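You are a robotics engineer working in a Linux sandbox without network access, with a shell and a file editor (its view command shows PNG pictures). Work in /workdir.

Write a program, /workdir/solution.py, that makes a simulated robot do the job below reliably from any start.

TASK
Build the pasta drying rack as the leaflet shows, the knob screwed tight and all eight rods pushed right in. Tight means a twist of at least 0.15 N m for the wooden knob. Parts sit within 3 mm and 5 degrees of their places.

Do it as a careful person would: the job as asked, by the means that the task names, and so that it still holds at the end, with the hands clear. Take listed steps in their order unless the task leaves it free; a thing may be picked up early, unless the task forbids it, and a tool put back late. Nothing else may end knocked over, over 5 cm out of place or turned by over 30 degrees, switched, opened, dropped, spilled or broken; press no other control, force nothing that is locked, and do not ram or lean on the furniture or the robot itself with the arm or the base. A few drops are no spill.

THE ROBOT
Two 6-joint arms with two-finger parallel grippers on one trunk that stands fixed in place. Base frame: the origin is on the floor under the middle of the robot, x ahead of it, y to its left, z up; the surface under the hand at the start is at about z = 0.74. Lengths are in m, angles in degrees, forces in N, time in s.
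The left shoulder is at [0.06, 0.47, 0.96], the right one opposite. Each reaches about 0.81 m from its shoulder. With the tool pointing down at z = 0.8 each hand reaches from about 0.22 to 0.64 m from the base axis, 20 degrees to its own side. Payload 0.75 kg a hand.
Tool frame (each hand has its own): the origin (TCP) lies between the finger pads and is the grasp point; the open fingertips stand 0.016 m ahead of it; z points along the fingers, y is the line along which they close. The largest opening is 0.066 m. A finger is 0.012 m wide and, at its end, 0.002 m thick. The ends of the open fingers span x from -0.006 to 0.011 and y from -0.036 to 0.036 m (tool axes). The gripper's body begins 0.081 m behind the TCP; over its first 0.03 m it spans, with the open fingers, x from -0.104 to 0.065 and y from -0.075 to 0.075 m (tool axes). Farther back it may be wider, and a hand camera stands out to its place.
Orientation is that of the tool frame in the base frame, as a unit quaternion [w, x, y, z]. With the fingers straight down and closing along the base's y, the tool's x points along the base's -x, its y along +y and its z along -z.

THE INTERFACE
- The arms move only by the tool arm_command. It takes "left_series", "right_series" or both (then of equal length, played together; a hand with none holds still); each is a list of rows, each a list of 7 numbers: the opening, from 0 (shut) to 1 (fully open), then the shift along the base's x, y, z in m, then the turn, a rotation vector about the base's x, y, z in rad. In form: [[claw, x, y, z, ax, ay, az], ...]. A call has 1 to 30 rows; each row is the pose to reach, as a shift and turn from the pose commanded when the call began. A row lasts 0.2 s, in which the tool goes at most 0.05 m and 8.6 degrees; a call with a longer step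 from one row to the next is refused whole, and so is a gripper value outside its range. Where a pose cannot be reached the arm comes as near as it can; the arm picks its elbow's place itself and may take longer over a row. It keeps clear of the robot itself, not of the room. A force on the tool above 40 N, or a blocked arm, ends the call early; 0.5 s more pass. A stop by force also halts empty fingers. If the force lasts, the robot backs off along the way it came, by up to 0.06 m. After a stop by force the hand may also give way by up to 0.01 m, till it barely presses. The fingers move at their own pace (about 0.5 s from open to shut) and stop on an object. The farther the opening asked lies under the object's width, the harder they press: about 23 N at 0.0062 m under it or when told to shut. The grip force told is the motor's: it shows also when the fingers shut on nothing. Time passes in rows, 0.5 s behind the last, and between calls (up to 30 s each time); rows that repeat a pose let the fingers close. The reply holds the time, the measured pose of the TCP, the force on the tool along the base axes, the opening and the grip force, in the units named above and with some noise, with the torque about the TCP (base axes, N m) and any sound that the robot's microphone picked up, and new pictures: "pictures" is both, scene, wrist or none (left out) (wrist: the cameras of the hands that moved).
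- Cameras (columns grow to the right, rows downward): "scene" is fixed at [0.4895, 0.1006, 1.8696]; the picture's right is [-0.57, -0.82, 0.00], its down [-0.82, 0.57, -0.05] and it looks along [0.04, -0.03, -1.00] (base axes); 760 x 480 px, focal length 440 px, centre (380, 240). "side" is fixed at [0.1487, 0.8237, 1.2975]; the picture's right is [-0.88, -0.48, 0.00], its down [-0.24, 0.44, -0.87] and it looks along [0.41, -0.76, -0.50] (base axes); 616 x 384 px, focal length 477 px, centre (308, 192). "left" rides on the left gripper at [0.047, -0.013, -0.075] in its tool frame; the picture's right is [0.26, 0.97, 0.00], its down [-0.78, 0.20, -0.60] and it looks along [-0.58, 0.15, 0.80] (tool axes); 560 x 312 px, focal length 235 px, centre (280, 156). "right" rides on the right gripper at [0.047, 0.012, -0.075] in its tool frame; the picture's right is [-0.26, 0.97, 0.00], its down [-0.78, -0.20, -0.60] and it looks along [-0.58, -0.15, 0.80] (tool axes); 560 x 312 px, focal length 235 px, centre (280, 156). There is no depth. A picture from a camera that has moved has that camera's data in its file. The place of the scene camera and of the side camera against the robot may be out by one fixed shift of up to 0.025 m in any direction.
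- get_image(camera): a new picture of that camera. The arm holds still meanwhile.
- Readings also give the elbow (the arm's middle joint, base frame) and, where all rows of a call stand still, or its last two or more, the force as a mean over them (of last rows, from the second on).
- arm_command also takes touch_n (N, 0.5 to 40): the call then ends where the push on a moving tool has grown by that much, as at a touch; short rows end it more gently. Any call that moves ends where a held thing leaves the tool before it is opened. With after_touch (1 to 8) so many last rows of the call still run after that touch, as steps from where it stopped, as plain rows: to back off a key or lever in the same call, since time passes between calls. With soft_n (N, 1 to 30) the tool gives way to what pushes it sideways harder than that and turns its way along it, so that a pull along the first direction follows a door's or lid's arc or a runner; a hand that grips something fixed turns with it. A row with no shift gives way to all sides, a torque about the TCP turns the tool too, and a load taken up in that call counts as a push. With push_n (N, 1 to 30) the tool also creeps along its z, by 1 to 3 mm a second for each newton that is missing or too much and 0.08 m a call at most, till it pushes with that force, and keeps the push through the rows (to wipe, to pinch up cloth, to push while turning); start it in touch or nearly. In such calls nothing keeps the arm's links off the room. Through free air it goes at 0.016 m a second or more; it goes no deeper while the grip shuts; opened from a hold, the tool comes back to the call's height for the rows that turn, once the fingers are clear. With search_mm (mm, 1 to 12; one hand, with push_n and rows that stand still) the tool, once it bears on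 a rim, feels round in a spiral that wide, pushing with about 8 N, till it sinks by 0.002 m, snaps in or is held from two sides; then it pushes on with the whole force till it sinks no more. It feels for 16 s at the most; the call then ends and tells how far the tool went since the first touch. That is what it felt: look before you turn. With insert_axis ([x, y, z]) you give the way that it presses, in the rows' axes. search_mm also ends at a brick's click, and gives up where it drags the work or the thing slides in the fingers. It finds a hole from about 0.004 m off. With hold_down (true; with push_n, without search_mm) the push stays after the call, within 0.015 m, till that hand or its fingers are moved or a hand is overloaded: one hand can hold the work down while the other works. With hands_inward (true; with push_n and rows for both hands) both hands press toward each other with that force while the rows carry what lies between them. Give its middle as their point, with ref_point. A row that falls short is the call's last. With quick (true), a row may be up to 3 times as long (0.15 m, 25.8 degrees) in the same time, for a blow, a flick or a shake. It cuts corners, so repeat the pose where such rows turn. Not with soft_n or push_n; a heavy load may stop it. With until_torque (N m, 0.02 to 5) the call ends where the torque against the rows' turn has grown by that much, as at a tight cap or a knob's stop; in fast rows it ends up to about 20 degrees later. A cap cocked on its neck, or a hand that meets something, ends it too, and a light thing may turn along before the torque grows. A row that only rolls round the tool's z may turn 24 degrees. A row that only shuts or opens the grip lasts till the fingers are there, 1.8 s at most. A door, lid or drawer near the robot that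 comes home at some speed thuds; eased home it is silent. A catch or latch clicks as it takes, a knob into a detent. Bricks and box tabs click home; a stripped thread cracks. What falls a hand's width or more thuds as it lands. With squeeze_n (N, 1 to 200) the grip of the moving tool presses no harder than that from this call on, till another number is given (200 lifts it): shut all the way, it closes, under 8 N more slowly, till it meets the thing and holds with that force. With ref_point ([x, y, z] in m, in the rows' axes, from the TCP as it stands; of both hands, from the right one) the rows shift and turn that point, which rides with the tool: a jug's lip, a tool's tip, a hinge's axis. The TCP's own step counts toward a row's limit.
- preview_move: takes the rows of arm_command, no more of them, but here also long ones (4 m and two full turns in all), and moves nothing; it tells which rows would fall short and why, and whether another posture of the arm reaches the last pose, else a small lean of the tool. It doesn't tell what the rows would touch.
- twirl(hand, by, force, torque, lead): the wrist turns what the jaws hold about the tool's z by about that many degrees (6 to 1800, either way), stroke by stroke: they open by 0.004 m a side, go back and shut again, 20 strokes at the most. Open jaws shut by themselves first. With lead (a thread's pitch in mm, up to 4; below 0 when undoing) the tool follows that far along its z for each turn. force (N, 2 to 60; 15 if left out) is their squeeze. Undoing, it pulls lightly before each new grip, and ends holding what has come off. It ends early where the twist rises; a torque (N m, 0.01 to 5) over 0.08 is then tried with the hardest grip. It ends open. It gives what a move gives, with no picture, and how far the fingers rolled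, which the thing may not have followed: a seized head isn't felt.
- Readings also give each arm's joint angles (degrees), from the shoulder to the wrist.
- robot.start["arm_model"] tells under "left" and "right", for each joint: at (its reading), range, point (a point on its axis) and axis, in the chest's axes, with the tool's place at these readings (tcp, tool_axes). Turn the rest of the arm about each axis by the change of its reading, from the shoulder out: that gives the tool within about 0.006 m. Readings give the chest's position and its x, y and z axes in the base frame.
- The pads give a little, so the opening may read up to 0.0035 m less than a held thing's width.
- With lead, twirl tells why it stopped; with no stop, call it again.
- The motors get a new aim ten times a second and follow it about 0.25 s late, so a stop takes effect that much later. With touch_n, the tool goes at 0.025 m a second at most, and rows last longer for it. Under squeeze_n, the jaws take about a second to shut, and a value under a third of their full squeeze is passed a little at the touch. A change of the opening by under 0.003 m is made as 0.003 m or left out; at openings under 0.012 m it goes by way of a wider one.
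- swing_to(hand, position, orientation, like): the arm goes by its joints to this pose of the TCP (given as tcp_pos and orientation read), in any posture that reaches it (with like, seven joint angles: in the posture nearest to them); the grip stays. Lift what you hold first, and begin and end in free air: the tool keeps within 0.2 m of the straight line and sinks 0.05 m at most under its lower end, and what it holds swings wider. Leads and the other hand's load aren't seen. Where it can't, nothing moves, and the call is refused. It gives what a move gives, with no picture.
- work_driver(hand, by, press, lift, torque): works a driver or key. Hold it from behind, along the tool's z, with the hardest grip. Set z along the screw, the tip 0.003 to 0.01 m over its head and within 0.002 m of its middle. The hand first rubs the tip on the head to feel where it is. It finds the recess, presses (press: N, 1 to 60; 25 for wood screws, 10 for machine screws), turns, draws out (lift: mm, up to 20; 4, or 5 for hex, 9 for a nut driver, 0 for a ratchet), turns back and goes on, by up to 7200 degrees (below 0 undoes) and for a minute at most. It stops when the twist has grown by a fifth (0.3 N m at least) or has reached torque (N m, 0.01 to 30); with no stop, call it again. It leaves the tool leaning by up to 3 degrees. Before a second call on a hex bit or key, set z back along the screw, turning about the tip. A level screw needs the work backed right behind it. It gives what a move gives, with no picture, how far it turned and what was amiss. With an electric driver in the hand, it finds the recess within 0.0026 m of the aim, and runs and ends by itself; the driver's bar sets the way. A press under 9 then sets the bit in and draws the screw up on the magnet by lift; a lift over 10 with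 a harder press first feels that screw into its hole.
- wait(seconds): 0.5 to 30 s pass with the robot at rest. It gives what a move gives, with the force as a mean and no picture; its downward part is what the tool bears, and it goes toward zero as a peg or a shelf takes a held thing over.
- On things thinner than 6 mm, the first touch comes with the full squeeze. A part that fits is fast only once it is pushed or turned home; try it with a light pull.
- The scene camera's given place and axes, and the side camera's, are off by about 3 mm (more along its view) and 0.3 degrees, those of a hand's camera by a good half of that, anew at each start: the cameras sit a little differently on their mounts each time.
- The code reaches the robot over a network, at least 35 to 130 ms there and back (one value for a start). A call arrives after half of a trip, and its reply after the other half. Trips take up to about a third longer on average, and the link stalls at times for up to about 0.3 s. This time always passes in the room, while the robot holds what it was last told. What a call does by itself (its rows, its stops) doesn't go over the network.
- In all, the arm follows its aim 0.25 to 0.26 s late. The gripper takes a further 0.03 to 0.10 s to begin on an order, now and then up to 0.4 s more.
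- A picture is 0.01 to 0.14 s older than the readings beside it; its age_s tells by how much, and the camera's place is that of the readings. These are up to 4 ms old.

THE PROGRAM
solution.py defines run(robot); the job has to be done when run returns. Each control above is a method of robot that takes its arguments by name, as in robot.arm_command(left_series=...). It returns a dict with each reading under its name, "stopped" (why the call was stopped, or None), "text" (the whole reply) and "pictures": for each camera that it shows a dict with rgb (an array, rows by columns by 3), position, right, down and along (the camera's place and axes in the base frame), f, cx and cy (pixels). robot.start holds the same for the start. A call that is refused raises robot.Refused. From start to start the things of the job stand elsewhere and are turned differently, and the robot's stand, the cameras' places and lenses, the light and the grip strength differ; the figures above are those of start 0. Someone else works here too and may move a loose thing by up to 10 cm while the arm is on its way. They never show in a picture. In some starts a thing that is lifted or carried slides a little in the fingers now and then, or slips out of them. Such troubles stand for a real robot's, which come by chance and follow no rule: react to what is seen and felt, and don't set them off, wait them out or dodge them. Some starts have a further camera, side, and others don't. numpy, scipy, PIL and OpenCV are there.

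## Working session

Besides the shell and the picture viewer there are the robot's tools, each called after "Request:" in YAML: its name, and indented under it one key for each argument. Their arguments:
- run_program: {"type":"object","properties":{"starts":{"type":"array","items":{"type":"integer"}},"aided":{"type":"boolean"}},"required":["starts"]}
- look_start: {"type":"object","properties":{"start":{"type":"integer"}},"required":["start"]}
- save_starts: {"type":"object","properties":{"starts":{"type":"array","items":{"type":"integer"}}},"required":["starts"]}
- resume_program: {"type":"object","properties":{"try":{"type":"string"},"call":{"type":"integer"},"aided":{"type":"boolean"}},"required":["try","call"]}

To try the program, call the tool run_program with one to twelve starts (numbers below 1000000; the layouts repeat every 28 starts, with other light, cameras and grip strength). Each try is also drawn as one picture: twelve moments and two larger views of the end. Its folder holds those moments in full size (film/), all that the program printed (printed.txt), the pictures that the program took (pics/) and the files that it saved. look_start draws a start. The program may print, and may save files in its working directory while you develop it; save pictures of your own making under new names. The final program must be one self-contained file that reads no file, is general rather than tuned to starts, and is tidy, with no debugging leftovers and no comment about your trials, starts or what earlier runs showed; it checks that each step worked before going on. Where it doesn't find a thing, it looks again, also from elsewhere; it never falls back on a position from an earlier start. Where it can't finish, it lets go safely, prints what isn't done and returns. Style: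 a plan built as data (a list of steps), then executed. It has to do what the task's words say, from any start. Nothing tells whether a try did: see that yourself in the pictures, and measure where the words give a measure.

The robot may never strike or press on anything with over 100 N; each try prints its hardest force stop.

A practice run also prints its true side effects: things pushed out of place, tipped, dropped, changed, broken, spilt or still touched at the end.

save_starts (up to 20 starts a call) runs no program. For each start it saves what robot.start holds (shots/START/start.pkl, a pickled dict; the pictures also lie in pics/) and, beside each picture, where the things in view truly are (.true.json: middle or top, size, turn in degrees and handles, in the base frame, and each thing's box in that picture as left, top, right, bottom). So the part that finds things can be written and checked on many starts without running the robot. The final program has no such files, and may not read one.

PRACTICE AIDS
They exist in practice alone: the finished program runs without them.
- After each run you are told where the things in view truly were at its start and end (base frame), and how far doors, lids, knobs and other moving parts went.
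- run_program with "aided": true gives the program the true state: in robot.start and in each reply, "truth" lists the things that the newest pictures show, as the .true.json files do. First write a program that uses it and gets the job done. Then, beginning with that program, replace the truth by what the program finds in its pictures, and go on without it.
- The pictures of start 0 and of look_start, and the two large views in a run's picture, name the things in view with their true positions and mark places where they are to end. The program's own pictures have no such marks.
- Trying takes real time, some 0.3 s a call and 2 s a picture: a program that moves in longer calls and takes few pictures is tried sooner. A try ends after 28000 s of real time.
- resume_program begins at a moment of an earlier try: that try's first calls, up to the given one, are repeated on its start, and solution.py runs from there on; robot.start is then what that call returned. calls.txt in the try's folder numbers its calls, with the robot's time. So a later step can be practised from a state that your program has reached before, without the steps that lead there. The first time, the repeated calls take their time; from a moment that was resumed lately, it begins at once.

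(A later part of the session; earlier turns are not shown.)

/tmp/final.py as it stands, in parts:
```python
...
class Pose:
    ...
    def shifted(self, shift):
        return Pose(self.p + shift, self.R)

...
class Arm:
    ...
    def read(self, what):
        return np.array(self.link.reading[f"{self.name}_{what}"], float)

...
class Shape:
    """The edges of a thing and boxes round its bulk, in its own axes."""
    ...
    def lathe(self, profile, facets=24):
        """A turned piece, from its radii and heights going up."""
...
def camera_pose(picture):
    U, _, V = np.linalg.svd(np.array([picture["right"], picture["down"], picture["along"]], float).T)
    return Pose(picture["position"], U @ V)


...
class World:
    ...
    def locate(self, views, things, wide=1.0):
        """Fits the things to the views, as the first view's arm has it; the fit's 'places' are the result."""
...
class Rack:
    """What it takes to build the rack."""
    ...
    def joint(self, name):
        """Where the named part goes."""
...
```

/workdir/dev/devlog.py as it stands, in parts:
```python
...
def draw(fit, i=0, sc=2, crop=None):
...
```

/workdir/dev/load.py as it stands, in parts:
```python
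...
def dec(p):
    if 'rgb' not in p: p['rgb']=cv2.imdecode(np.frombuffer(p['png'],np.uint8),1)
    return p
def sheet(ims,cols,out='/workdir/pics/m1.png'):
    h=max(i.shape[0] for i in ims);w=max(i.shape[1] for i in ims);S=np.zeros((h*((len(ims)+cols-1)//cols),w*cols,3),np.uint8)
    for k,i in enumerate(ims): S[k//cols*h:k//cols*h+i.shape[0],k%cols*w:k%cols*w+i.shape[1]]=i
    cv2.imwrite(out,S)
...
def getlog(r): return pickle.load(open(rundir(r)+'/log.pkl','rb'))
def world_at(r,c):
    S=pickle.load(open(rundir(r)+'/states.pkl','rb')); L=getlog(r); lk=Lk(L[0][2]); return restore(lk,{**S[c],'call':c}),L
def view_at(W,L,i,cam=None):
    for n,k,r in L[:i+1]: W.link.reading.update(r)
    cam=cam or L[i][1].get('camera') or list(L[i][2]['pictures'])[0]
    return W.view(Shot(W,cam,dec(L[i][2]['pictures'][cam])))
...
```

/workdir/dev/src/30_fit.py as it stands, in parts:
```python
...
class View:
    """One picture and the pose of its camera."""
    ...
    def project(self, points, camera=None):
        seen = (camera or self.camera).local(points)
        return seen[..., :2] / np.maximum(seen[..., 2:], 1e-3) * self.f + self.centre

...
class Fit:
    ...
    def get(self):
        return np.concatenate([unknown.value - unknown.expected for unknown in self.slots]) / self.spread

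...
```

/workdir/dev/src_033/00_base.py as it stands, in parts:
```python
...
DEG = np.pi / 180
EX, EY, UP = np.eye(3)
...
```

View /workdir/pics/m1.png

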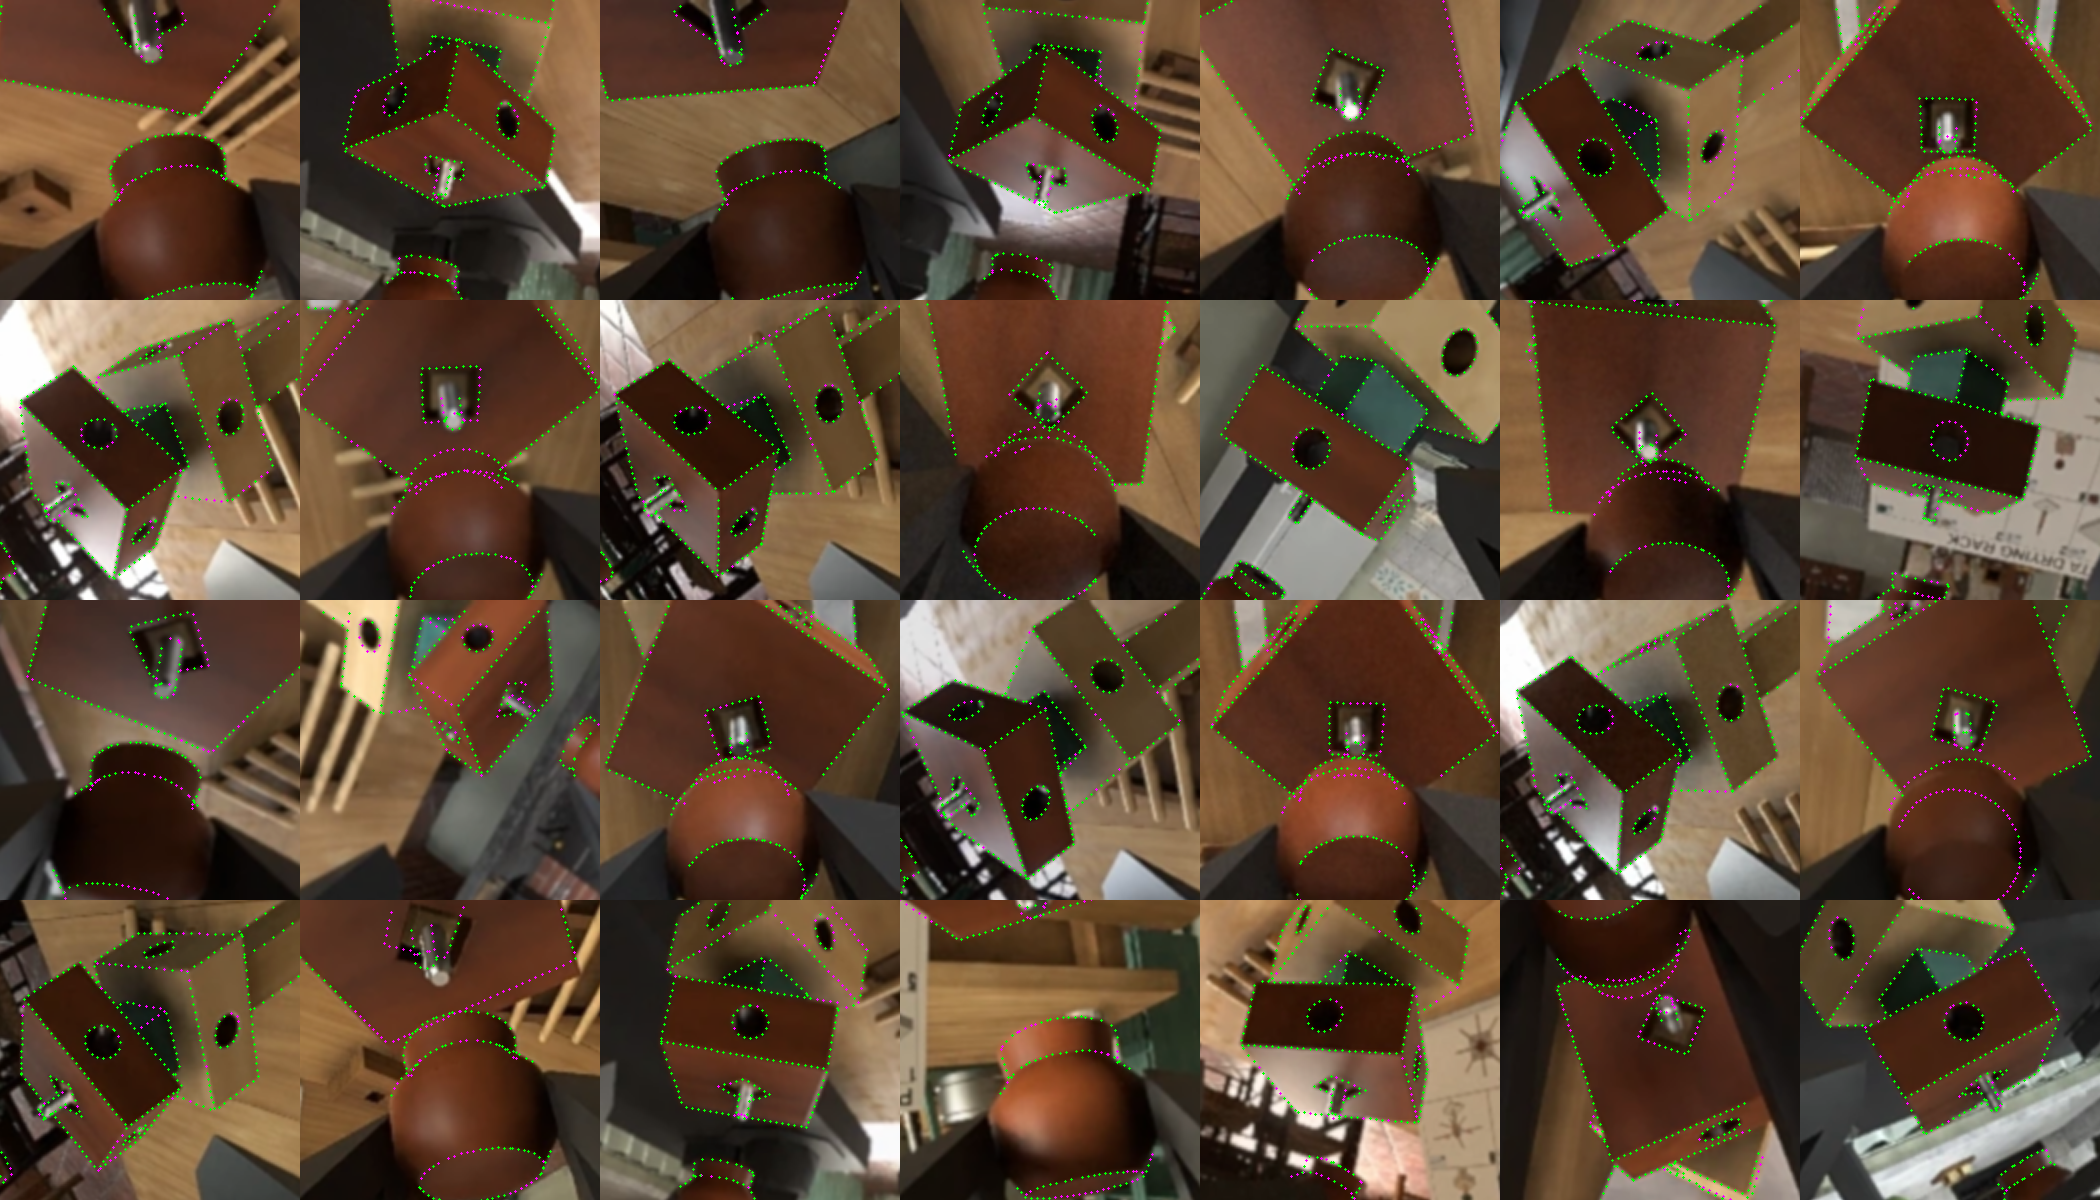

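```bash
cd /workdir; awk '/STEP set the knob/,0' runs/034_start198/notes.txt | grep -v "settle\|vantage\|review\|search" | cut -c1-200 | head -70
```

```text
[359] STEP set the knob on the post 824.5 188
[360] fetch knob 8.4 right [ 3.58  9.47 26.14] 50
[363] locate ['right'] 1.5 {'knob': (0.64, 54, [0.0, -2.5, 0.0, -0.1, 0.0, 0.6])}
[365] locate ['right'] 1.5 {'knob': (0.63, 61, [1.5, 0.7, -1.1, -0.0, -0.0, 1.5])}
[365] TROUBLE the fingers have no room at the knob 
[375] fetch knob 8.9 right [ 3.92  9.35 26.13] 50
[379] locate ['right'] 1.5 {'knob': (0.64, 57, [1.0, -1.1, 0.8, -0.0, -0.2, -0.7])}
[381] locate ['right'] 1.5 {'knob': (0.62, 62, [-0.7, 1.1, -0.6, 0.1, -0.1, -1.4])}
[387] locate ['right'] 0.7 {'knob': (0.49, 56, [-1.2, -0.6, 0.4, 0.0, -0.2, -0.5])}
[388] closed knob 30.8 26.7 [3.5  0.24 0.03] ([0.772, -0.316, 0.757], -100.0, 0)
[390] locate ['right'] 1.0 {'knob': (0.5, 46, [-1.7, -0.0, -0.2, 2.6, -2.0, -3.3])}
[390] locate ['right'] 4.0 {'knob': (0.64, 41, [-2.4, 0.1, -0.5, -3.8, 12.9, 2.7])}
[390] CHECKPOINT knob picked 390
[397] locate ['right', 'left'] 1 {'knob': (0.48, 50, [-0.4, 0.0, 1.0, 0.4, -0.5, 0.1]), 'dark hub': (0.76, 157, [0.1, 0.0, -0.4, -0.0, 0.1, -0.2]), 'spacer': (0.77, 15, [0.0, 0.1, -0.2, -0.2, -0.1, 0.
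[397] locate ['right', 'left'] 4 {'knob': (0.52, 54, [-0.0, -0.0, 0.9, 3.0, 4.5, 2.6]), 'dark hub': (0.76, 156, [0.1, -0.0, -0.6, 0.0, 0.1, -0.2]), 'spacer': (0.77, 15, [0.0, 0.0, -0.3, -0.2, -0.1, 0.
[397] locate ['right', 'left'] 9 {'knob': (0.53, 52, [0.3, 0.1, -2.4, 14.0, -6.1, 12.9]), 'dark hub': (0.76, 157, [0.2, -0.0, -0.7, -0.1, 0.2, -0.1]), 'spacer': (0.77, 15, [0.1, 0.0, -0.4, -0.2, -0.1,
[397] misfit 20.3 1.9 0.6 27 ([0.38, 0.099, 1.053], -90.0, 13) ([0.376, 0.097, 0.88], -179.0, 0)
[404] locate ['right', 'left'] 1 {'knob': (0.5, 54, [0.3, -0.0, -0.4, 0.2, 0.7, 0.3]), 'dark hub': (0.82, 236, [0.1, -0.3, -0.0, 0.2, -0.1, -0.0]), 'spacer': (0.76, 15, [-0.0, -0.0, -0.0, 0.0, -0.0, -
[404] locate ['right', 'left'] 4 {'knob': (0.49, 52, [0.3, -0.2, -0.2, -3.1, 1.5, -1.4]), 'dark hub': (0.82, 236, [0.0, -0.2, -0.0, 0.2, -0.1, 0.0]), 'spacer': (0.76, 15, [0.0, -0.0, 0.1, 0.1, -0.0, 0
[404] locate ['right', 'left'] 9 {'knob': (0.48, 50, [0.3, 0.0, -0.4, 2.2, 1.7, 1.5]), 'dark hub': (0.82, 237, [0.0, -0.2, -0.0, 0.2, -0.1, 0.1]), 'spacer': (0.76, 15, [0.0, -0.1, 0.1, 0.1, -0.0, 0.0]
[404] misfit 2.4 1.6 1.1 9 ([0.377, 0.099, 1.035], -90.0, 13) ([0.376, 0.097, 0.88], -179.0, 0)
[410] locate ['right', 'left'] 1 {'knob': (0.52, 55, [-0.2, 0.2, -0.2, -0.1, 1.2, -1.1]), 'dark hub': (0.81, 235, [0.1, 0.2, 0.5, -0.1, 0.1, 0.1]), 'spacer': (0.76, 14, [0.0, 0.1, 0.2, -0.1, 0.1, 0.1]
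[410] locate ['right', 'left'] 4 {'knob': (0.51, 54, [-0.1, -0.1, -0.3, -2.9, 1.5, -2.6]), 'dark hub': (0.82, 236, [0.1, 0.2, 0.6, -0.2, 0.2, 0.1]), 'spacer': (0.79, 16, [0.1, -0.0, 0.7, 0.0, 0.1, 0.1
[410] locate ['right', 'left'] 9 {'knob': (0.51, 54, [-0.2, 0.1, 0.3, 4.4, 4.4, 2.9]), 'dark hub': (0.82, 237, [0.1, 0.2, 0.6, -0.2, 0.2, 0.1]), 'spacer': (0.79, 16, [0.1, -0.0, 0.6, 0.0, 0.1, 0.1]), 
[410] misfit 3.4 0.9 1.4 10 ([0.377, 0.098, 1.036], -89.0, 14) ([0.376, 0.097, 0.88], -179.0, 0)
[414] locate ['right', 'left'] 1 {'knob': (0.51, 53, [0.2, -0.2, 0.4, -0.7, 0.4, 1.5]), 'dark hub': (0.8, 234, [-0.0, 0.0, -0.5, -0.1, -0.0, 0.0]), 'spacer': (0.79, 15, [-0.0, -0.1, -0.2, 0.1, 0.0, 0.
[414] locate ['right', 'left'] 4 {'knob': (0.53, 56, [0.3, -0.3, -0.0, -3.5, 1.0, -0.9]), 'dark hub': (0.81, 235, [-0.0, -0.0, 0.2, -0.1, 0.0, 0.0]), 'spacer': (0.78, 16, [-0.0, -0.1, 0.6, 0.1, 0.0, 0
[414] locate ['right', 'left'] 9 {'knob': (0.53, 56, [0.3, 0.2, 0.3, 4.9, 4.1, 4.7]), 'dark hub': (0.81, 235, [-0.0, 0.0, 0.2, -0.0, 0.0, 0.0]), 'spacer': (0.79, 16, [-0.0, -0.1, 0.6, 0.1, 0.0, 0.0]),
[414] misfit 3.2 0.7 1.6 10 ([0.377, 0.098, 1.037], -90.0, 15) ([0.376, 0.097, 0.88], -179.0, 0)
[417] enter 1 True -1.4 1.4 0.5 ([0.378, 0.098, 1.032], -89.0, 16)
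[418] enter 2 True -1.6 1.0 0.5 ([0.377, 0.098, 1.032], -92.0, 16)
[419] enter 3 True -1.6 2.0 0.6 ([0.378, 0.096, 1.032], -90.0, 16)
[420] enter 4 True -1.6 1.1 0.3 ([0.378, 0.097, 1.032], -87.0, 16)
[421] enter 5 True -2.0 0.8 0.2 ([0.376, 0.098, 1.032], -91.0, 16)
[422] enter 6 True -2.0 2.2 0.3 ([0.378, 0.096, 1.032], -90.0, 16)
[426] locate ['right', 'left'] 1 {'knob': (0.53, 55, [-0.3, 0.1, -0.0, 0.1, -0.0, 0.0]), 'dark hub': (0.77, 160, [-0.2, 0.1, -0.2, -0.0, 0.2, -0.0]), 'spacer': (0.78, 15, [0.0, -0.0, -0.1, 0.0, -0.0, 
[426] locate ['right', 'left'] 4 {'knob': (0.5, 52, [-0.1, -0.1, 0.1, -0.1, 1.5, 0.5]), 'dark hub': (0.76, 159, [-0.1, 0.0, 0.0, 0.0, 0.0, 0.1]), 'spacer': (0.77, 15, [0.1, -0.0, 0.1, 0.0, -0.0, -0.2]
[426] locate ['right', 'left'] 9 {'knob': (0.51, 54, [-0.3, 0.0, 0.3, 3.4, 2.1, 2.8]), 'dark hub': (0.76, 158, [-0.1, 0.0, -0.0, -0.0, -0.0, 0.1]), 'spacer': (0.78, 15, [0.1, -0.0, -0.0, 0.0, 0.0, -0.
[426] misfit 19.1 1.5 0.2 26 ([0.377, 0.096, 1.051], -88.0, 15) ([0.377, 0.097, 0.88], -179.0, 0)
[433] locate ['right', 'left'] 1 {'knob': (0.47, 50, [0.2, -0.3, 0.2, 0.1, 1.1, 0.9]), 'dark hub': (0.81, 239, [0.2, -0.2, 0.9, 0.1, -0.2, 0.1]), 'spacer': (0.75, 14, [-0.0, 0.1, 0.3, -0.1, -0.0, 0.1]
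[433] locate ['right', 'left'] 4 {'knob': (0.52, 67, [-0.3, 0.2, -0.5, 1.7, -18.0, -0.5]), 'dark hub': (0.8, 241, [0.2, -0.1, 1.8, -0.1, -0.1, 0.0]), 'spacer': (0.76, 15, [0.0, 0.0, 1.6, -0.0, 0.0, 0.
[433] locate ['right', 'left'] 9 {'knob': (0.46, 50, [0.0, 0.0, -0.2, 1.7, 1.4, -7.0]), 'dark hub': (0.81, 240, [0.1, -0.1, 1.1, 0.1, -0.1, 0.1]), 'spacer': (0.77, 15, [0.0, -0.0, 1.0, 0.0, -0.0, 0.1]
[433] misfit -0.0 1.9 2.0 6 ([0.379, 0.096, 1.034], -89.0, 15) ([0.377, 0.097, 0.88], -179.0, 0)
[441] locate ['right', 'left'] 1 {'knob': (0.49, 51, [-0.2, 0.1, 0.2, 0.1, 0.7, -0.2]), 'dark hub': (0.8, 228, [-0.0, 0.1, -0.4, -0.1, 0.1, -0.1]), 'spacer': (0.78, 15, [0.0, -0.0, -0.1, 0.0, 0.0, 0.1
[441] locate ['right', 'left'] 4 {'knob': (0.49, 53, [-0.1, 0.4, -0.3, 5.4, -0.1, 3.1]), 'dark hub': (0.8, 228, [-0.0, 0.2, -0.1, -0.1, 0.1, -0.0]), 'spacer': (0.79, 15, [0.1, -0.1, 0.3, 0.1, 0.0, 0.0
[441] locate ['right', 'left'] 9 {'knob': (0.5, 63, [-0.7, 0.5, -0.8, -27.5, -21.2, -20.9]), 'dark hub': (0.8, 228, [-0.1, 0.1, -1.3, 0.0, 0.0, -0.0]), 'spacer': (0.79, 15, [0.0, -0.1, -0.8, 0.1, -0.0
[441] misfit 3.7 0.4 0.7 10 ([0.377, 0.097, 1.038], -89.0, 17) ([0.377, 0.097, 0.88], -179.0, 0)
[442] enter 1 True -0.9 2.3 0.8 ([0.378, 0.099, 1.033], -88.0, 18)
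[443] enter 2 True -1.2 0.7 0.6 ([0.377, 0.098, 1.032], -90.0, 17)
[444] enter 3 True -1.1 4.2 0.6 ([0.379, 0.094, 1.032], -89.0, 18)
[445] enter 4 True -1.2 2.2 0.6 ([0.379, 0.098, 1.032], -87.0, 18)
[446] enter 5 True -1.4 1.4 0.7 ([0.375, 0.097, 1.032], -90.0, 18)
[447] enter 6 True -1.4 1.8 0.6 ([0.378, 0.097, 1.032], -88.0, 18)
[451] locate ['right', 'left'] 1 {'knob': (0.47, 50, [0.4, 0.2, -0.9, 0.0, -0.3, -0.6]), 'dark hub': (0.82, 174, [-0.2, -0.0, -0.1, 0.3, -0.2, 0.0]), 'spacer': (0.77, 15, [-0.0, -0.0, -0.0, 0.0, -0.0,
[451] locate ['right', 'left'] 4 {'knob': (0.51, 53, [-0.0, 0.2, -0.1, -2.3, -2.5, -2.5]), 'dark hub': (0.82, 173, [-0.0, -0.2, 0.4, 0.3, 0.0, 0.1]), 'spacer': (0.79, 15, [-0.0, -0.1, 0.5, 0.1, -0.0, 
[451] locate ['right', 'left'] 9 {'knob': (0.5, 52, [0.0, 0.2, -0.2, -2.0, -3.5, -2.5]), 'dark hub': (0.82, 174, [-0.1, -0.1, -0.6, 0.1, -0.1, 0.1]), 'spacer': (0.78, 15, [0.0, -0.1, -0.4, 0.1, -0.0, 
[451] misfit 15.3 2.3 0.5 22 ([0.377, 0.101, 1.048], -86.0, 17) ([0.377, 0.097, 0.88], -179.0, 0)
[456] locate ['right', 'left'] 1 {'knob': (0.53, 57, [-0.0, -0.1, 0.4, 0.8, 1.5, -0.7]), 'dark hub': (0.82, 234, [0.2, 0.0, -0.3, -0.3, 0.2, 0.0]), 'spacer': (0.77, 15, [0.1, -0.0, -0.2, 0.0, 0.0, -0.
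[456] locate ['right', 'left'] 4 {'knob': (0.53, 57, [-0.3, 0.0, 0.2, -1.8, -2.6, -1.7]), 'dark hub': (0.82, 236, [0.2, 0.1, -0.3, -0.4, 0.2, 0.1]), 'spacer': (0.77, 15, [0.1, -0.0, -0.1, 0.0, 0.1, -0
[456] locate ['right', 'left'] 9 {'knob': (0.51, 54, [0.0, -0.1, 0.6, 2.0, 2.4, 1.8]), 'dark hub': (0.81, 233, [0.1, 0.1, -0.2, -0.3, 0.2, 0.1]), 'spacer': (0.78, 15, [0.1, -0.1, 0.0, 0.0, 0.1, -0.0])
[456] misfit 2.9 0.8 2.0 9 ([0.377, 0.098, 1.037], -89.0, 17) ([0.377, 0.097, 0.88], -179.0, 0)
[464] locate ['right', 'left'] 1 {'knob': (0.51, 55, [-0.3, 0.2, 0.1, 0.7, -1.3, -1.7]), 'dark hub': (0.81, 232, [-0.0, 0.0, 0.1, -0.1, 0.1, -0.0]), 'spacer': (0.76, 14, [-0.0, 0.0, 0.0, -0.0, 0.0, 0.
[464] locate ['right', 'left'] 4 {'knob': (0.54, 56, [-0.5, 0.1, -0.0, -0.7, -5.8, 0.9]), 'dark hub': (0.8, 232, [-0.0, 0.0, 0.1, -0.1, 0.1, -0.0]), 'spacer': (0.76, 14, [-0.0, -0.0, 0.1, 0.0, 0.0, 0.
[464] locate ['right', 'left'] 9 {'knob': (0.51, 53, [-0.5, 0.6, -0.5, 2.7, -4.4, -2.0]), 'dark hub': (0.81, 230, [-0.0, 0.0, 0.1, -0.0, 0.1, -0.0]), 'spacer': (0.76, 14, [0.0, -0.0, 0.1, 0.0, 0.0, 0.
[464] misfit 4.2 1.1 2.4 11 ([0.377, 0.098, 1.037], -88.0, 18) ([0.377, 0.097, 0.88], -179.0, 0)
[472] locate ['right', 'left'] 1 {'knob': (0.49, 51, [-0.1, 0.0, 0.6, -0.7, -1.5, 1.5]), 'dark hub': (0.81, 231, [0.1, 0.0, 0.1, 0.0, -0.0, -0.0]), 'spacer': (0.76, 14, [0.0, 0.0, 0.1, -0.0, 0.0, -0.0
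[472] locate ['right', 'left'] 4 {'knob': (0.52, 55, [-0.1, 0.3, -0.8, -0.4, -5.4, 1.8]), 'dark hub': (0.81, 230, [0.1, 0.0, 0.3, 0.1, 0.0, -0.0]), 'spacer': (0.76, 14, [0.0, -0.0, 0.4, 0.0, 0.0, -0.0
[472] locate ['right', 'left'] 9 {'knob': (0.51, 54, [0.1, 0.1, 0.1, 4.6, 3.0, 2.1]), 'dark hub': (0.82, 232, [0.0, 0.0, 0.4, 0.0, 0.0, 0.0]), 'spacer': (0.76, 14, [0.0, -0.0, 0.5, 0.0, 0.0, -0.0]), '
[472] misfit 5.6 2.1 2.3 12 ([0.378, 0.098, 1.039], -89.0, 16) ([0.377, 0.097, 0.88], -179.0, 0)
[479] enter 1 True -1.2 2.1 0.8 ([0.378, 0.098, 1.032], -89.0, 16)
```

```bash
cd /workdir; cat > dev/t39.py <<'E'
exec(open('/workdir/dev/load.py').read())
import re
def note(*a): pass
def keep_fit(*a): pass
def mk(p): return Shape().lathe([(r/1e3,z/1e3) for r,z in p])
NEW=mk([(12,0),(11,6),(16,12),(16,23),(12,29)]); ims=[]
for d in sorted(glob.glob('/workdir/runs/033*')):
    txt=open(d+'/notes.txt').read(); ST=pickle.load(open(d+'/states.pkl','rb'))
    row=[d[-3:]]
    for tag in ('set the knob on the post','screw the knob tight'):
        c=min(k for k in ST if ST[k]['tag']==tag)
        W,L=world_at(d.split('/')[-1],c)
        i=max(int(x) for x in re.findall(r"\[(\d+)\] locate \['\w+', '\w+'\] [\d.]+ \{'knob'",txt) if int(x)<=c)
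        K=W.things['knob']; K.shape=NEW; J=Rack(W).joint('knob'); K.seat=K.place.shifted(.0013*UP)
        vs=[view_at(W,L,i-1),view_at(W,L,i)]
        f=W.locate(vs,[K,*J.witnesses],2); P=f.places[K]; H=f.places[W.things['dark hub']]
        row.append(f"{f.match.get('knob',0):.2f}/{f.seen.get('knob',0):.0f} z {P.p[2]*1e3:.1f} hub {H((0,0,.013))[2]*1e3+13:.1f} lean {P.lean/DEG:4.1f} |")
        ims.append(draw(f,1,3,(330,330)))
    print(*row,flush=True)
sheet(ims[:18],6)
E
OMP_NUM_THREADS=1 timeout 570 python3 dev/t39.py; grep -h "closed knob" runs/033*/notes.txt | cut -c1-110
```

```text
168 0.67/117 z 245.1 hub 238.9 lean  0.2 | 0.60/120 z 239.0 hub 238.9 lean  1.1 |
170 0.70/118 z 245.4 hub 239.2 lean  0.6 | 0.58/109 z 239.0 hub 239.0 lean  0.9 |
171 0.56/99 z 245.0 hub 238.8 lean  0.8 | 0.61/116 z 239.3 hub 238.8 lean  1.3 |
172 0.67/116 z 245.3 hub 239.1 lean  0.3 | 0.71/135 z 239.5 hub 239.2 lean  0.8 |
174 0.54/99 z 245.2 hub 239.1 lean  0.6 | 0.64/122 z 239.2 hub 239.1 lean  1.6 |
181 0.62/100 z 245.0 hub 239.0 lean  0.6 | 0.60/112 z 238.9 hub 238.9 lean  0.5 |
183 0.64/104 z 245.6 hub 239.2 lean  0.8 | 0.66/119 z 239.7 hub 239.2 lean  1.3 |
185 0.57/91 z 244.8 hub 238.7 lean  0.1 | 0.57/106 z 238.6 hub 238.8 lean  2.3 |
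187 0.65/115 z 245.3 hub 239.2 lean  0.4 | 0.75/135 z 239.4 hub 239.0 lean  0.5 |
189 0.63/110 z 244.9 hub 238.8 lean  0.6 | 0.74/135 z 239.4 hub 239.1 lean  0.6 |
193 0.62/111 z 245.2 hub 239.0 lean  1.0 | 0.70/129 z 239.2 hub 238.9 lean  1.3 |
195 0.68/119 z 244.9 hub 239.1 lean  1.0 | 0.64/120 z 238.9 hub 238.9 lean  1.2 |
[614] closed knob 30.5 32.5 [-1.08 -0.96 -1.02] ([0.766, -0.368, 0.756], -179.0, 0)
[466] closed knob 30.7 33.6 [1.62 0.97 0.95] ([0.772, -0.317, 0.756], -101.0, 0)
[379] closed knob 30.6 25.5 [1.78 0.23 1.08] ([0.701, -0.498, 0.756], 122.0, 0)
[250] closed knob 30.4 32.7 [ 0.01 -0.71  1.53] ([0.516, -0.527, 0.756], -64.0, 0)
[234] closed knob 30.9 23.6 [ 0.37 -0.75  1.1 ] ([0.683, -0.477, 0.756], 134.0, 0)
[392] closed knob 30.4 32.5 [ 0.96 -0.43 -0.61] ([0.737, -0.188, 0.756], -109.0, 0)
[414] closed knob 30.8 32.7 [ 1.93 -0.57  0.64] ([0.278, -0.075, 0.756], 1.0, 0)
[272] closed knob 30.7 30.5 [ 0.36 -0.66 -0.56] ([0.565, -0.473, 0.756], 167.0, 0)
[289] closed knob 30.6 32.8 [ 0.1  -2.    0.02] ([0.689, -0.37, 0.756], -85.0, 0)
[310] closed knob 30.6 32.7 [-1.82  0.34 -0.78] ([0.481, 0.051, 0.756], -10.0, 0)
[258] closed knob 30.8 28.9 [ 0.97 -0.71  0.84] ([0.65, -0.468, 0.756], 132.0, 0)
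[281] closed knob 30.6 33.1 [1.45 1.02 1.17] ([0.622, -0.526, 0.756], 140.0, 0)
[217] closed knob 30.7 20.8 [ 1.16 -0.48  0.46] ([0.509, -0.453, 0.756], -35.0, 0)
[287] closed knob 30.7 20.4 [ 0.64 -0.35  0.57] ([0.719, -0.424, 0.756], 68.0, 0)
```

View /workdir/pics/m1.png

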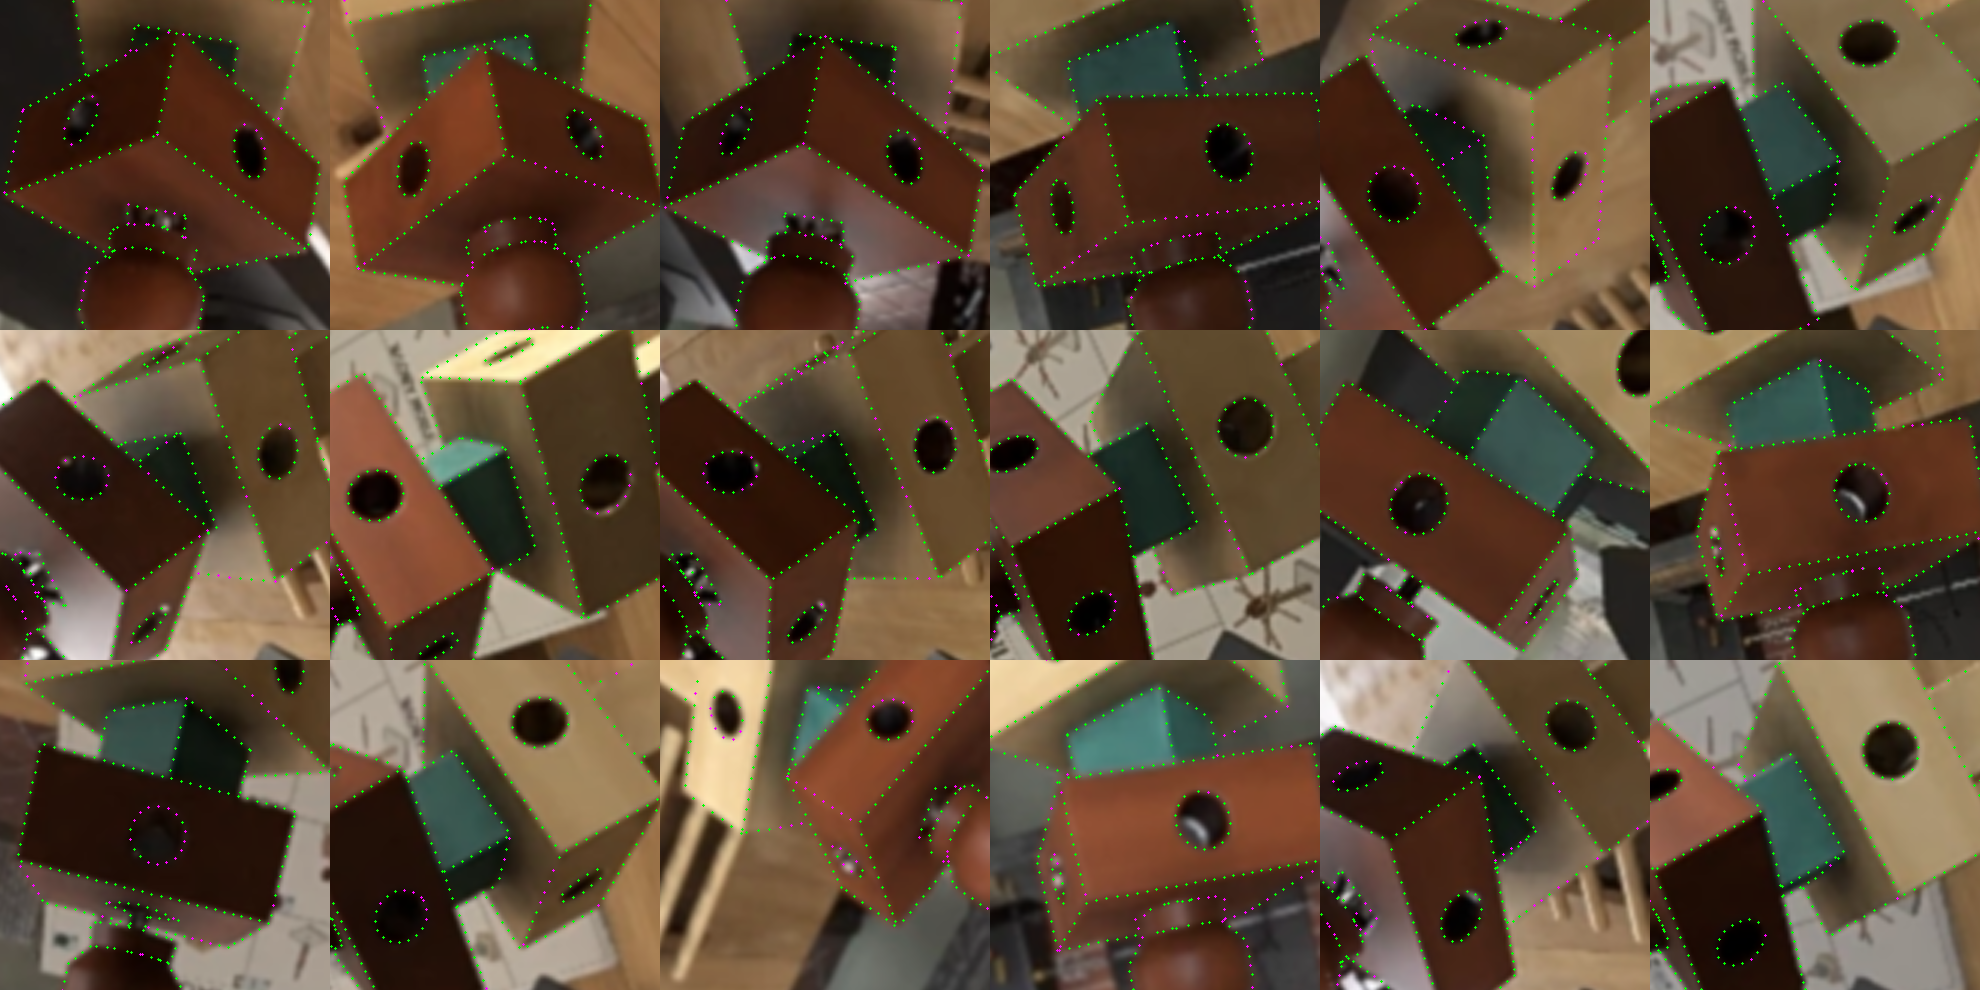

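```bash
cd /workdir; cp -r dev/src dev/src_034; cat dev/sub.py; cat dev/dry.py; grep -h "STOP" runs/03[123]*/notes.txt | grep -v "torque grew" | sed 's/^\[[0-9]*\] //' | cut -c1-150 | sed 's/[0-9.]\+/N/g' | sort | uniq -c; grep "STOP" runs/03[0123]*/notes.txt | grep -i "left the\|slip\|no longer" | cut -c1-120
```

```text
def sub(f,a,b,n=1):
    import glob
    f=glob.glob('/workdir/dev/src/'+f+'*')[0]; s=open(f).read(); assert s.count(a)>=1,(f,a); assert n!=1 or s.count(a)==1,(f,a,s.count(a)); open(f,'w').write(s.replace(a,b))
def cut(f,a,b,new):
    import glob
    f=glob.glob('/workdir/dev/src/'+f+'*')[0]; s=open(f).read(); assert s.count(a)==1,(f,a,s.count(a)); i=s.index(a); j=s.index(b,i+1) if b else len(s); open(f,'w').write(s[:i]+new+s[j:])
# dry.py a b : whole plan with an ideal robot and perfect perception
exec(open('/workdir/dev/load.py').read())
import types
VERB=len(sys.argv)>3
N=[]; VT=float(os.environ.get('VT',7))
def note(*a):
    N.append(a)
    if VERB and a[0] not in('settle','misfit','enter','pushed','turn','closed','shortfall','dragged','inspect','entered'): print('   ',*a)
def keep_fit(*a): pass
def checkpoint(*a): pass
def servo_log(*a): pass
def truth_of(*a): return None
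Chain.slack=lambda s,q:(np.zeros(6),np.zeros(6))
STIFFNESS=np.full(6,1e9)
class Fake:
    class Refused(Exception): pass
    def __init__(s,st):
        s.start=dict(st); s.r=dict(st); s.t=0; s.calls=0; s.pics=0; s.turned=0
        s.ch={h:Chain(st,h) for h in HANDS}; s.q={h:np.array(st[h+'_joint angles'])[MOVING_JOINTS]*DEG for h in HANDS}; s.g={h:1. for h in HANDS}
    def reply(s,dt):
        s.t+=dt+.6; s.calls+=1; r={'stopped':None,'time_s':s.t}
        for h in HANDS:
            r[h+'_joint angles']=np.insert(s.q[h]/DEG,2,0); r[h+'_tcp_pos']=s.ch[h].pose(s.q[h]).p
            r[h+'_moment']=[0,0,.3 if s.turned>7*2*np.pi else 0]
        return r
    def arm_command(s,**k):
        h=[h for h in HANDS if h+'_series' in k][0]; rows=np.array(k[h+'_series']); P=s.ch[h].pose(s.q[h]); q0=s.q[h]
        for row in rows:
            q=s.ch[h].posture(Pose(P.p+row[1:4],turn(row[4:])@P.R))
            if q is None or np.abs(q-s.q[h]).max()>1: print('BAD ROW',h,s.q[h]/DEG,q); q=s.q[h] if q is None else q
            s.q[h]=q
        if s.g[h]==0 and np.abs(q0-s.q[h])[:5].max()<.01 and s.W.things['knob'].carrier is s.W.things['post']: s.turned+=abs(q0[5]-s.q[h][5])
        r=s.reply(.2*len(rows))
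        if rows[-1,0]!=s.g[h]:
            s.g[h]=rows[-1,0]; r[h+'_opening']=s.g[h]*.066
            if s.g[h]==0:
                p=s.ch[h].pose(s.q[h])((0,0,.008)); t=min((t for t in s.W.things.values() if t.kind in WIDTHS),key=lambda t:min(norm(t.pose((0,0,z))-p) for z in GRIP_POINTS[t.kind]))
                r[h+'_opening']=WIDTHS[t.kind]-.001 if min(norm(t.pose((0,0,z))-p) for z in GRIP_POINTS[t.kind])<.025 else 0
        return r
    def swing_to(s,hand,position,orientation,like):
        s.q[hand]=np.array(like)[MOVING_JOINTS]*DEG; return s.reply(1.5)
def shoot(s,n): s.link.robot.pics+=1; return types.SimpleNamespace(name=n)
_V={}; _view=World.view
def fview(s,shot):
    if shot.name not in HANDS: return shot
    if shot.name not in _V:
        v=View(s.link.robot.start['pictures'][shot.name],s.mounts[shot.name]); v.mask_fingers(Pose(),FULL_OPENING); v.name=shot.name; _V[shot.name]=v
    return _V[shot.name]
World.find_ends=lambda *a:0; World.shoot=shoot; World.view=fview; World.gauge=lambda s,v,r:len(v)>2 or len(N)%3>0
Joint.beyond=lambda s,c:0.
def locate(s,views,things,wide=1):
    return types.SimpleNamespace(sightings=[],match={t.name:1 for t in things},seen={t.name:99 for t in things},places={t:t.seat if t.name=='knob' and t.seat and not t.arm else t.place for t in things})
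World.locate=locate; Lookout.review=lambda s:None
def dry(k):
    st=pickle.load(open(f'/workdir/shots/{k}/start.pkl','rb')); F=Fake(st); W=World(Link(F)); F.W=W
    TT={}
    for f in glob.glob(f'/workdir/shots/{k}/pics/*.true.json'):
        for t in json.load(open(f))['things']: TT[t['name'],tuple(t['centre'])]=t
    T=truth_things([t for t in TT.values() if t['name']!='leaflet'])
    def survey(s):
        W.things={n:Thing(n,P) for n,P in T.items() if n in SHAPES or n[:3] in('rod','res')}
        v=View(st['pictures']['scene'],W.overhead); W.things['leaflet']=Thing('leaflet',Search(v,'leaflet').best()[1])
        for a in W.arms.values(): a.rest(); W.park(a)
    Lookout.survey=survey; N.clear(); t0=time.process_time()
    if len(T)<17: print(k,'only',sorted(T)); return
    try: build(Rack(W),PLAN)
    except Exception: print(traceback.format_exc()[-900:])
    print(k,'cpu',round(time.process_time()-t0),'sim',round(F.t),'calls',F.calls,'pics',F.pics,'foot',W.things['foot'].pose.p[:2],[a[3] for a in N if a[0]=='drag'],[a[1] for a in N if a[0]=='shift'],'fetch',[a[1:3] for a in N if a[0]=='fetch' and a[2]>3],'vant',' '.join(str((a[2],*a[3])).replace(' ','').replace('0.','.').replace('np.float64','') for a in N if a[0]=='vantage' and (not a[3] or a[3][1]) and a[2]>VT),set(str(a[1]) for a in N if a[0]=='TROUBLE'),flush=True)
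if __name__=='__main__':
  for k in (range(int(sys.argv[1]),int(sys.argv[2])) if ',' not in sys.argv[1] else eval(sys.argv[1])): dry(k)
      1 STOP arm_command stopped in row N (left hand): the arm was blocked (hand on something outside); the commanded pose is now the measured one
      1 STOP arm_command stopped in row N (left hand): the force on the tool passed its limit at N N (the readings are from after the stop); the commanded po
      3 STOP arm_command stopped in row N (right hand): the held thing left the tool; the commanded pose is now the measured one
runs/033_start170/notes.txt:[783] STOP arm_command stopped in row 5 (right hand): the held thing left the tool; the comm
runs/033_start181/notes.txt:[734] STOP arm_command stopped in row 6 (right hand): the held thing left the tool; the comm
runs/033_start195/notes.txt:[651] STOP arm_command stopped in row 7 (right hand): the held thing left the tool; the comm
```

```bash
cd /workdir; python3 - <<'E'
import pickle,numpy as np
for s,c in ((170,783),(181,734),(195,651)):
    L=pickle.load(open(f'runs/033_start{s}/log.pkl','rb'))
    for i in range(c-4,c+2):
        n,k,r=L[i]
        print(s,i,n,len(k.get('right_series',[])),r.get('time_s'),r.get('right_tcp_pos'),r.get('right_opening'),r.get('right_gripper_force'),(r.get('stopped') or '')[:50])
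    print(L[c][2]['text'][:600])
E
for s in 196 212 222 209 202 216 197 199; do echo == $s; grep "DROPPED\|TROUBLE" runs/034_start$s/notes.txt | tail -8 | cut -c1-140 | uniq -f1; done
```

```text
170 779 arm_command 0 1462.5 [0.446, -0.2164, 0.8179] 0.0107 33.5 
170 780 get_image 0 None None None None 
170 781 arm_command 0 1469.9 [0.4457, -0.2167, 0.8178] 0.0107 33.4 
170 782 arm_command 0 1470.8 [0.4457, -0.2167, 0.8178] 0.0107 33.0 
170 783 arm_command 28 1473.2 [0.479, -0.1672, 0.8748] 0.0 25.5 stopped in row 5 (right hand): the held thing left
170 784 swing_to 0 1474.0 [0.4794, -0.1669, 0.8748] 0.0 25.5 
time_s: 1473.2
left_tcp_pos: [0.4857, 0.1396, 1.0415]
left_orientation: [0.167, 0.807, 0.515, -0.235]
left_ft_force: [5.7, -3.0, 2.4]
left_moment: [0.17, 0.09, -0.12]
left_opening: 0.0655
left_gripper_force: 0.0
left_joint angles: [26.0, 35.5, 0.0, 47.2, 33.5, 94.0, -85.5]
left_elbow: [0.26, 0.372, 1.1701]
right_tcp_pos: [0.479, -0.1672, 0.8748]
right_orientation: [-0.102, 0.957, -0.271, 0.036]
right_ft_force: [-4.9, -3.9, -2.3]
right_moment: [0.16, -0.2, -0.05]
right_opening: 0.0
right_gripper_force: 25.5
right_joint angles: [34.2, 30.0, 0.0, 83.7, 5.3, 54.7, -116.9]
right_elbow: [0.227, -0.3
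181 730 get_image 0 None None None None 
181 731 arm_command 9 1370.9 [0.4872, -0.0531, 0.7663] 0.0315 0.1 
181 732 get_image 0 None None None None 
181 733 arm_command 2 1372.2 [0.4871, -0.0532, 0.7662] 0.0106 32.3 
181 734 arm_command 12 1374.4 [0.4876, -0.0529, 0.7985] 0.0 25.8 stopped in row 6 (right hand): the held thing left
181 735 swing_to 0 1375.1 [0.4875, -0.053, 0.7985] 0.0 25.3 
time_s: 1374.4
left_tcp_pos: [0.3925, 0.1573, 0.9831]
left_orientation: [0.261, 0.96, 0.099, -0.033]
left_ft_force: [2.1, -0.9, 0.6]
left_moment: [0.01, 0.03, -0.06]
left_opening: 0.0315
left_gripper_force: 0.1
left_joint angles: [32.3, 9.9, 0.0, 97.6, 30.4, 59.5, -148.7]
left_elbow: [0.153, 0.4109, 1.245]
right_tcp_pos: [0.4876, -0.0529, 0.7985]
right_orientation: [0.085, -0.259, 0.962, 0.007]
right_ft_force: [2.5, 3.9, 0.7]
right_moment: [-0.12, 0.2, -0.06]
right_opening: 0.0
right_gripper_force: 25.8
right_joint angles: [45.7, 55.0, 0.0, 52.1, -4.7, 64.2, 17.2]
right_elbow: [0.2549, -0.27, 
195 647 arm_command 5 1214.2 [0.3858, -0.2413, 0.7853] 0.0318 0.1 
195 648 arm_command 7 1216.2 [0.3876, -0.2411, 0.7693] 0.0318 0.0 
195 649 get_image 0 None None None None 
195 650 arm_command 2 1217.6 [0.3877, -0.241, 0.7694] 0.0108 21.0 
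195 651 arm_command 12 1220.0 [0.3874, -0.2416, 0.8067] 0.0 16.6 stopped in row 7 (right hand): the held thing left
195 652 swing_to 0 1220.8 [0.3879, -0.2413, 0.8068] 0.0 16.9 
time_s: 1220.0
left_tcp_pos: [0.3529, 0.1619, 1.0352]
left_orientation: [0.315, 0.859, 0.404, -0.004]
left_ft_force: [1.0, -1.0, 2.1]
left_moment: [0.14, 0.16, -0.07]
left_opening: 0.0318
left_gripper_force: 0.1
left_joint angles: [39.3, -6.9, 0.0, 110.3, 21.9, 45.0, -101.4]
left_elbow: [0.0781, 0.455, 1.2649]
right_tcp_pos: [0.3874, -0.2416, 0.8067]
right_orientation: [0.088, -0.159, 0.983, 0.033]
right_ft_force: [1.7, -0.6, -0.8]
right_moment: [0.04, 0.04, -0.01]
right_opening: 0.0
right_gripper_force: 16.6
right_joint angles: [35.5, 19.7, 0.0, 117.2, -2.1, 32.4, 18.7]
right_elbow: [0.1881, 
== 196
[168] TROUBLE dropped 
[233] DROPPED spacer [ 0.54 -0.34  0.8 ] ([0.525, -0.329, 0.754], 170.0, 90)
[233] TROUBLE dropped 
[246] TROUBLE the spacer is out of reach 
== 212
[273] TROUBLE dropped 
[336] DROPPED knob [ 0.73 -0.23  0.77] ([0.738, -0.231, 0.756], -163.0, 74)
[336] TROUBLE dropped 
[350] TROUBLE the knob is out of reach 
== 222
[92] DROPPED post [0.68 0.25 0.83] ([0.652, 0.099, 0.779], 124.0, 92)
[92] TROUBLE dropped 
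[125] TROUBLE the post is out of reach 
== 209
[52] TROUBLE the foot did not come along 
[159] DROPPED pale hub [0.53 0.05 0.79] ([0.502, 0.071, 0.765], 78.0, 28)
[159] TROUBLE dropped 
[187] TROUBLE the pale hub is nowhere to be seen 
== 202
[250] TROUBLE dropped 
[335] DROPPED knob [ 0.67 -0.46  0.8 ] ([0.62, -0.288, 0.758], -109.0, 124)
[335] TROUBLE dropped 
[362] TROUBLE the fingers did not close on the knob 
[384] TROUBLE there is no place to put the knob down 
[420] TROUBLE the knob and its place are not both to be seen 
== 216
[305] TROUBLE dropped 
[397] DROPPED knob [ 0.66 -0.29  0.78] ([0.64, -0.26, 0.758], 117.0, 124)
[397] TROUBLE dropped 
[411] TROUBLE the knob is out of reach 
[434] TROUBLE the fingers did not close on the knob 
[443] TROUBLE the knob is out of reach 
== 197
[334] TROUBLE dropped 
[398] DROPPED knob [ 0.67 -0.48  0.82] ([0.826, -0.503, 0.755], -177.0, 180)
[398] TROUBLE dropped 
[414] TROUBLE the knob is out of reach 
== 199
[337] TROUBLE dropped 
[401] DROPPED knob [ 0.7  -0.5   0.79] ([0.674, -0.602, 0.755], 121.0, 0)
[401] TROUBLE dropped 
[429] TROUBLE there is no place to put the knob down 
[548] TROUBLE the knob is not in its place 
[576] TROUBLE the knob is nowhere to be seen 
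```

```bash
cd /workdir; cat > dev/t40.py <<'E'
exec(open('/workdir/dev/load.py').read())
import re
ims=[]
for s in (196,212,222,209,202,216,197,199):
    d=f'/workdir/runs/034_start{s}'; txt=open(d+'/notes.txt').read(); L=getlog(f'034_start{s}')
    m=list(re.finditer(r'\[(\d+)\] DROPPED.*\(\[(.*?)\]',txt))[-1]; c=int(m[1]); p=np.array(eval(m[2]))
    i=next(i for i in range(c+1,len(L)) if 'scene' in L[i][2].get('pictures',{}))
    pic=dec(L[i][2]['pictures']['scene']); v=View(pic,camera_pose(pic)); x,y=v.project(p).astype(int)
    im=np.pad(pic['rgb'],((100,100),(100,100),(0,0)))[y+30:y+170,x+30:x+170,::-1]; im=cv2.resize(im,None,fx=3,fy=3,interpolation=cv2.INTER_CUBIC)
    cv2.putText(im,str(s),(5,25),0,1,(0,255,255),2); ims.append(im)
sheet(ims,4)
E
python3 dev/t40.py
```

```text
(no output)
```

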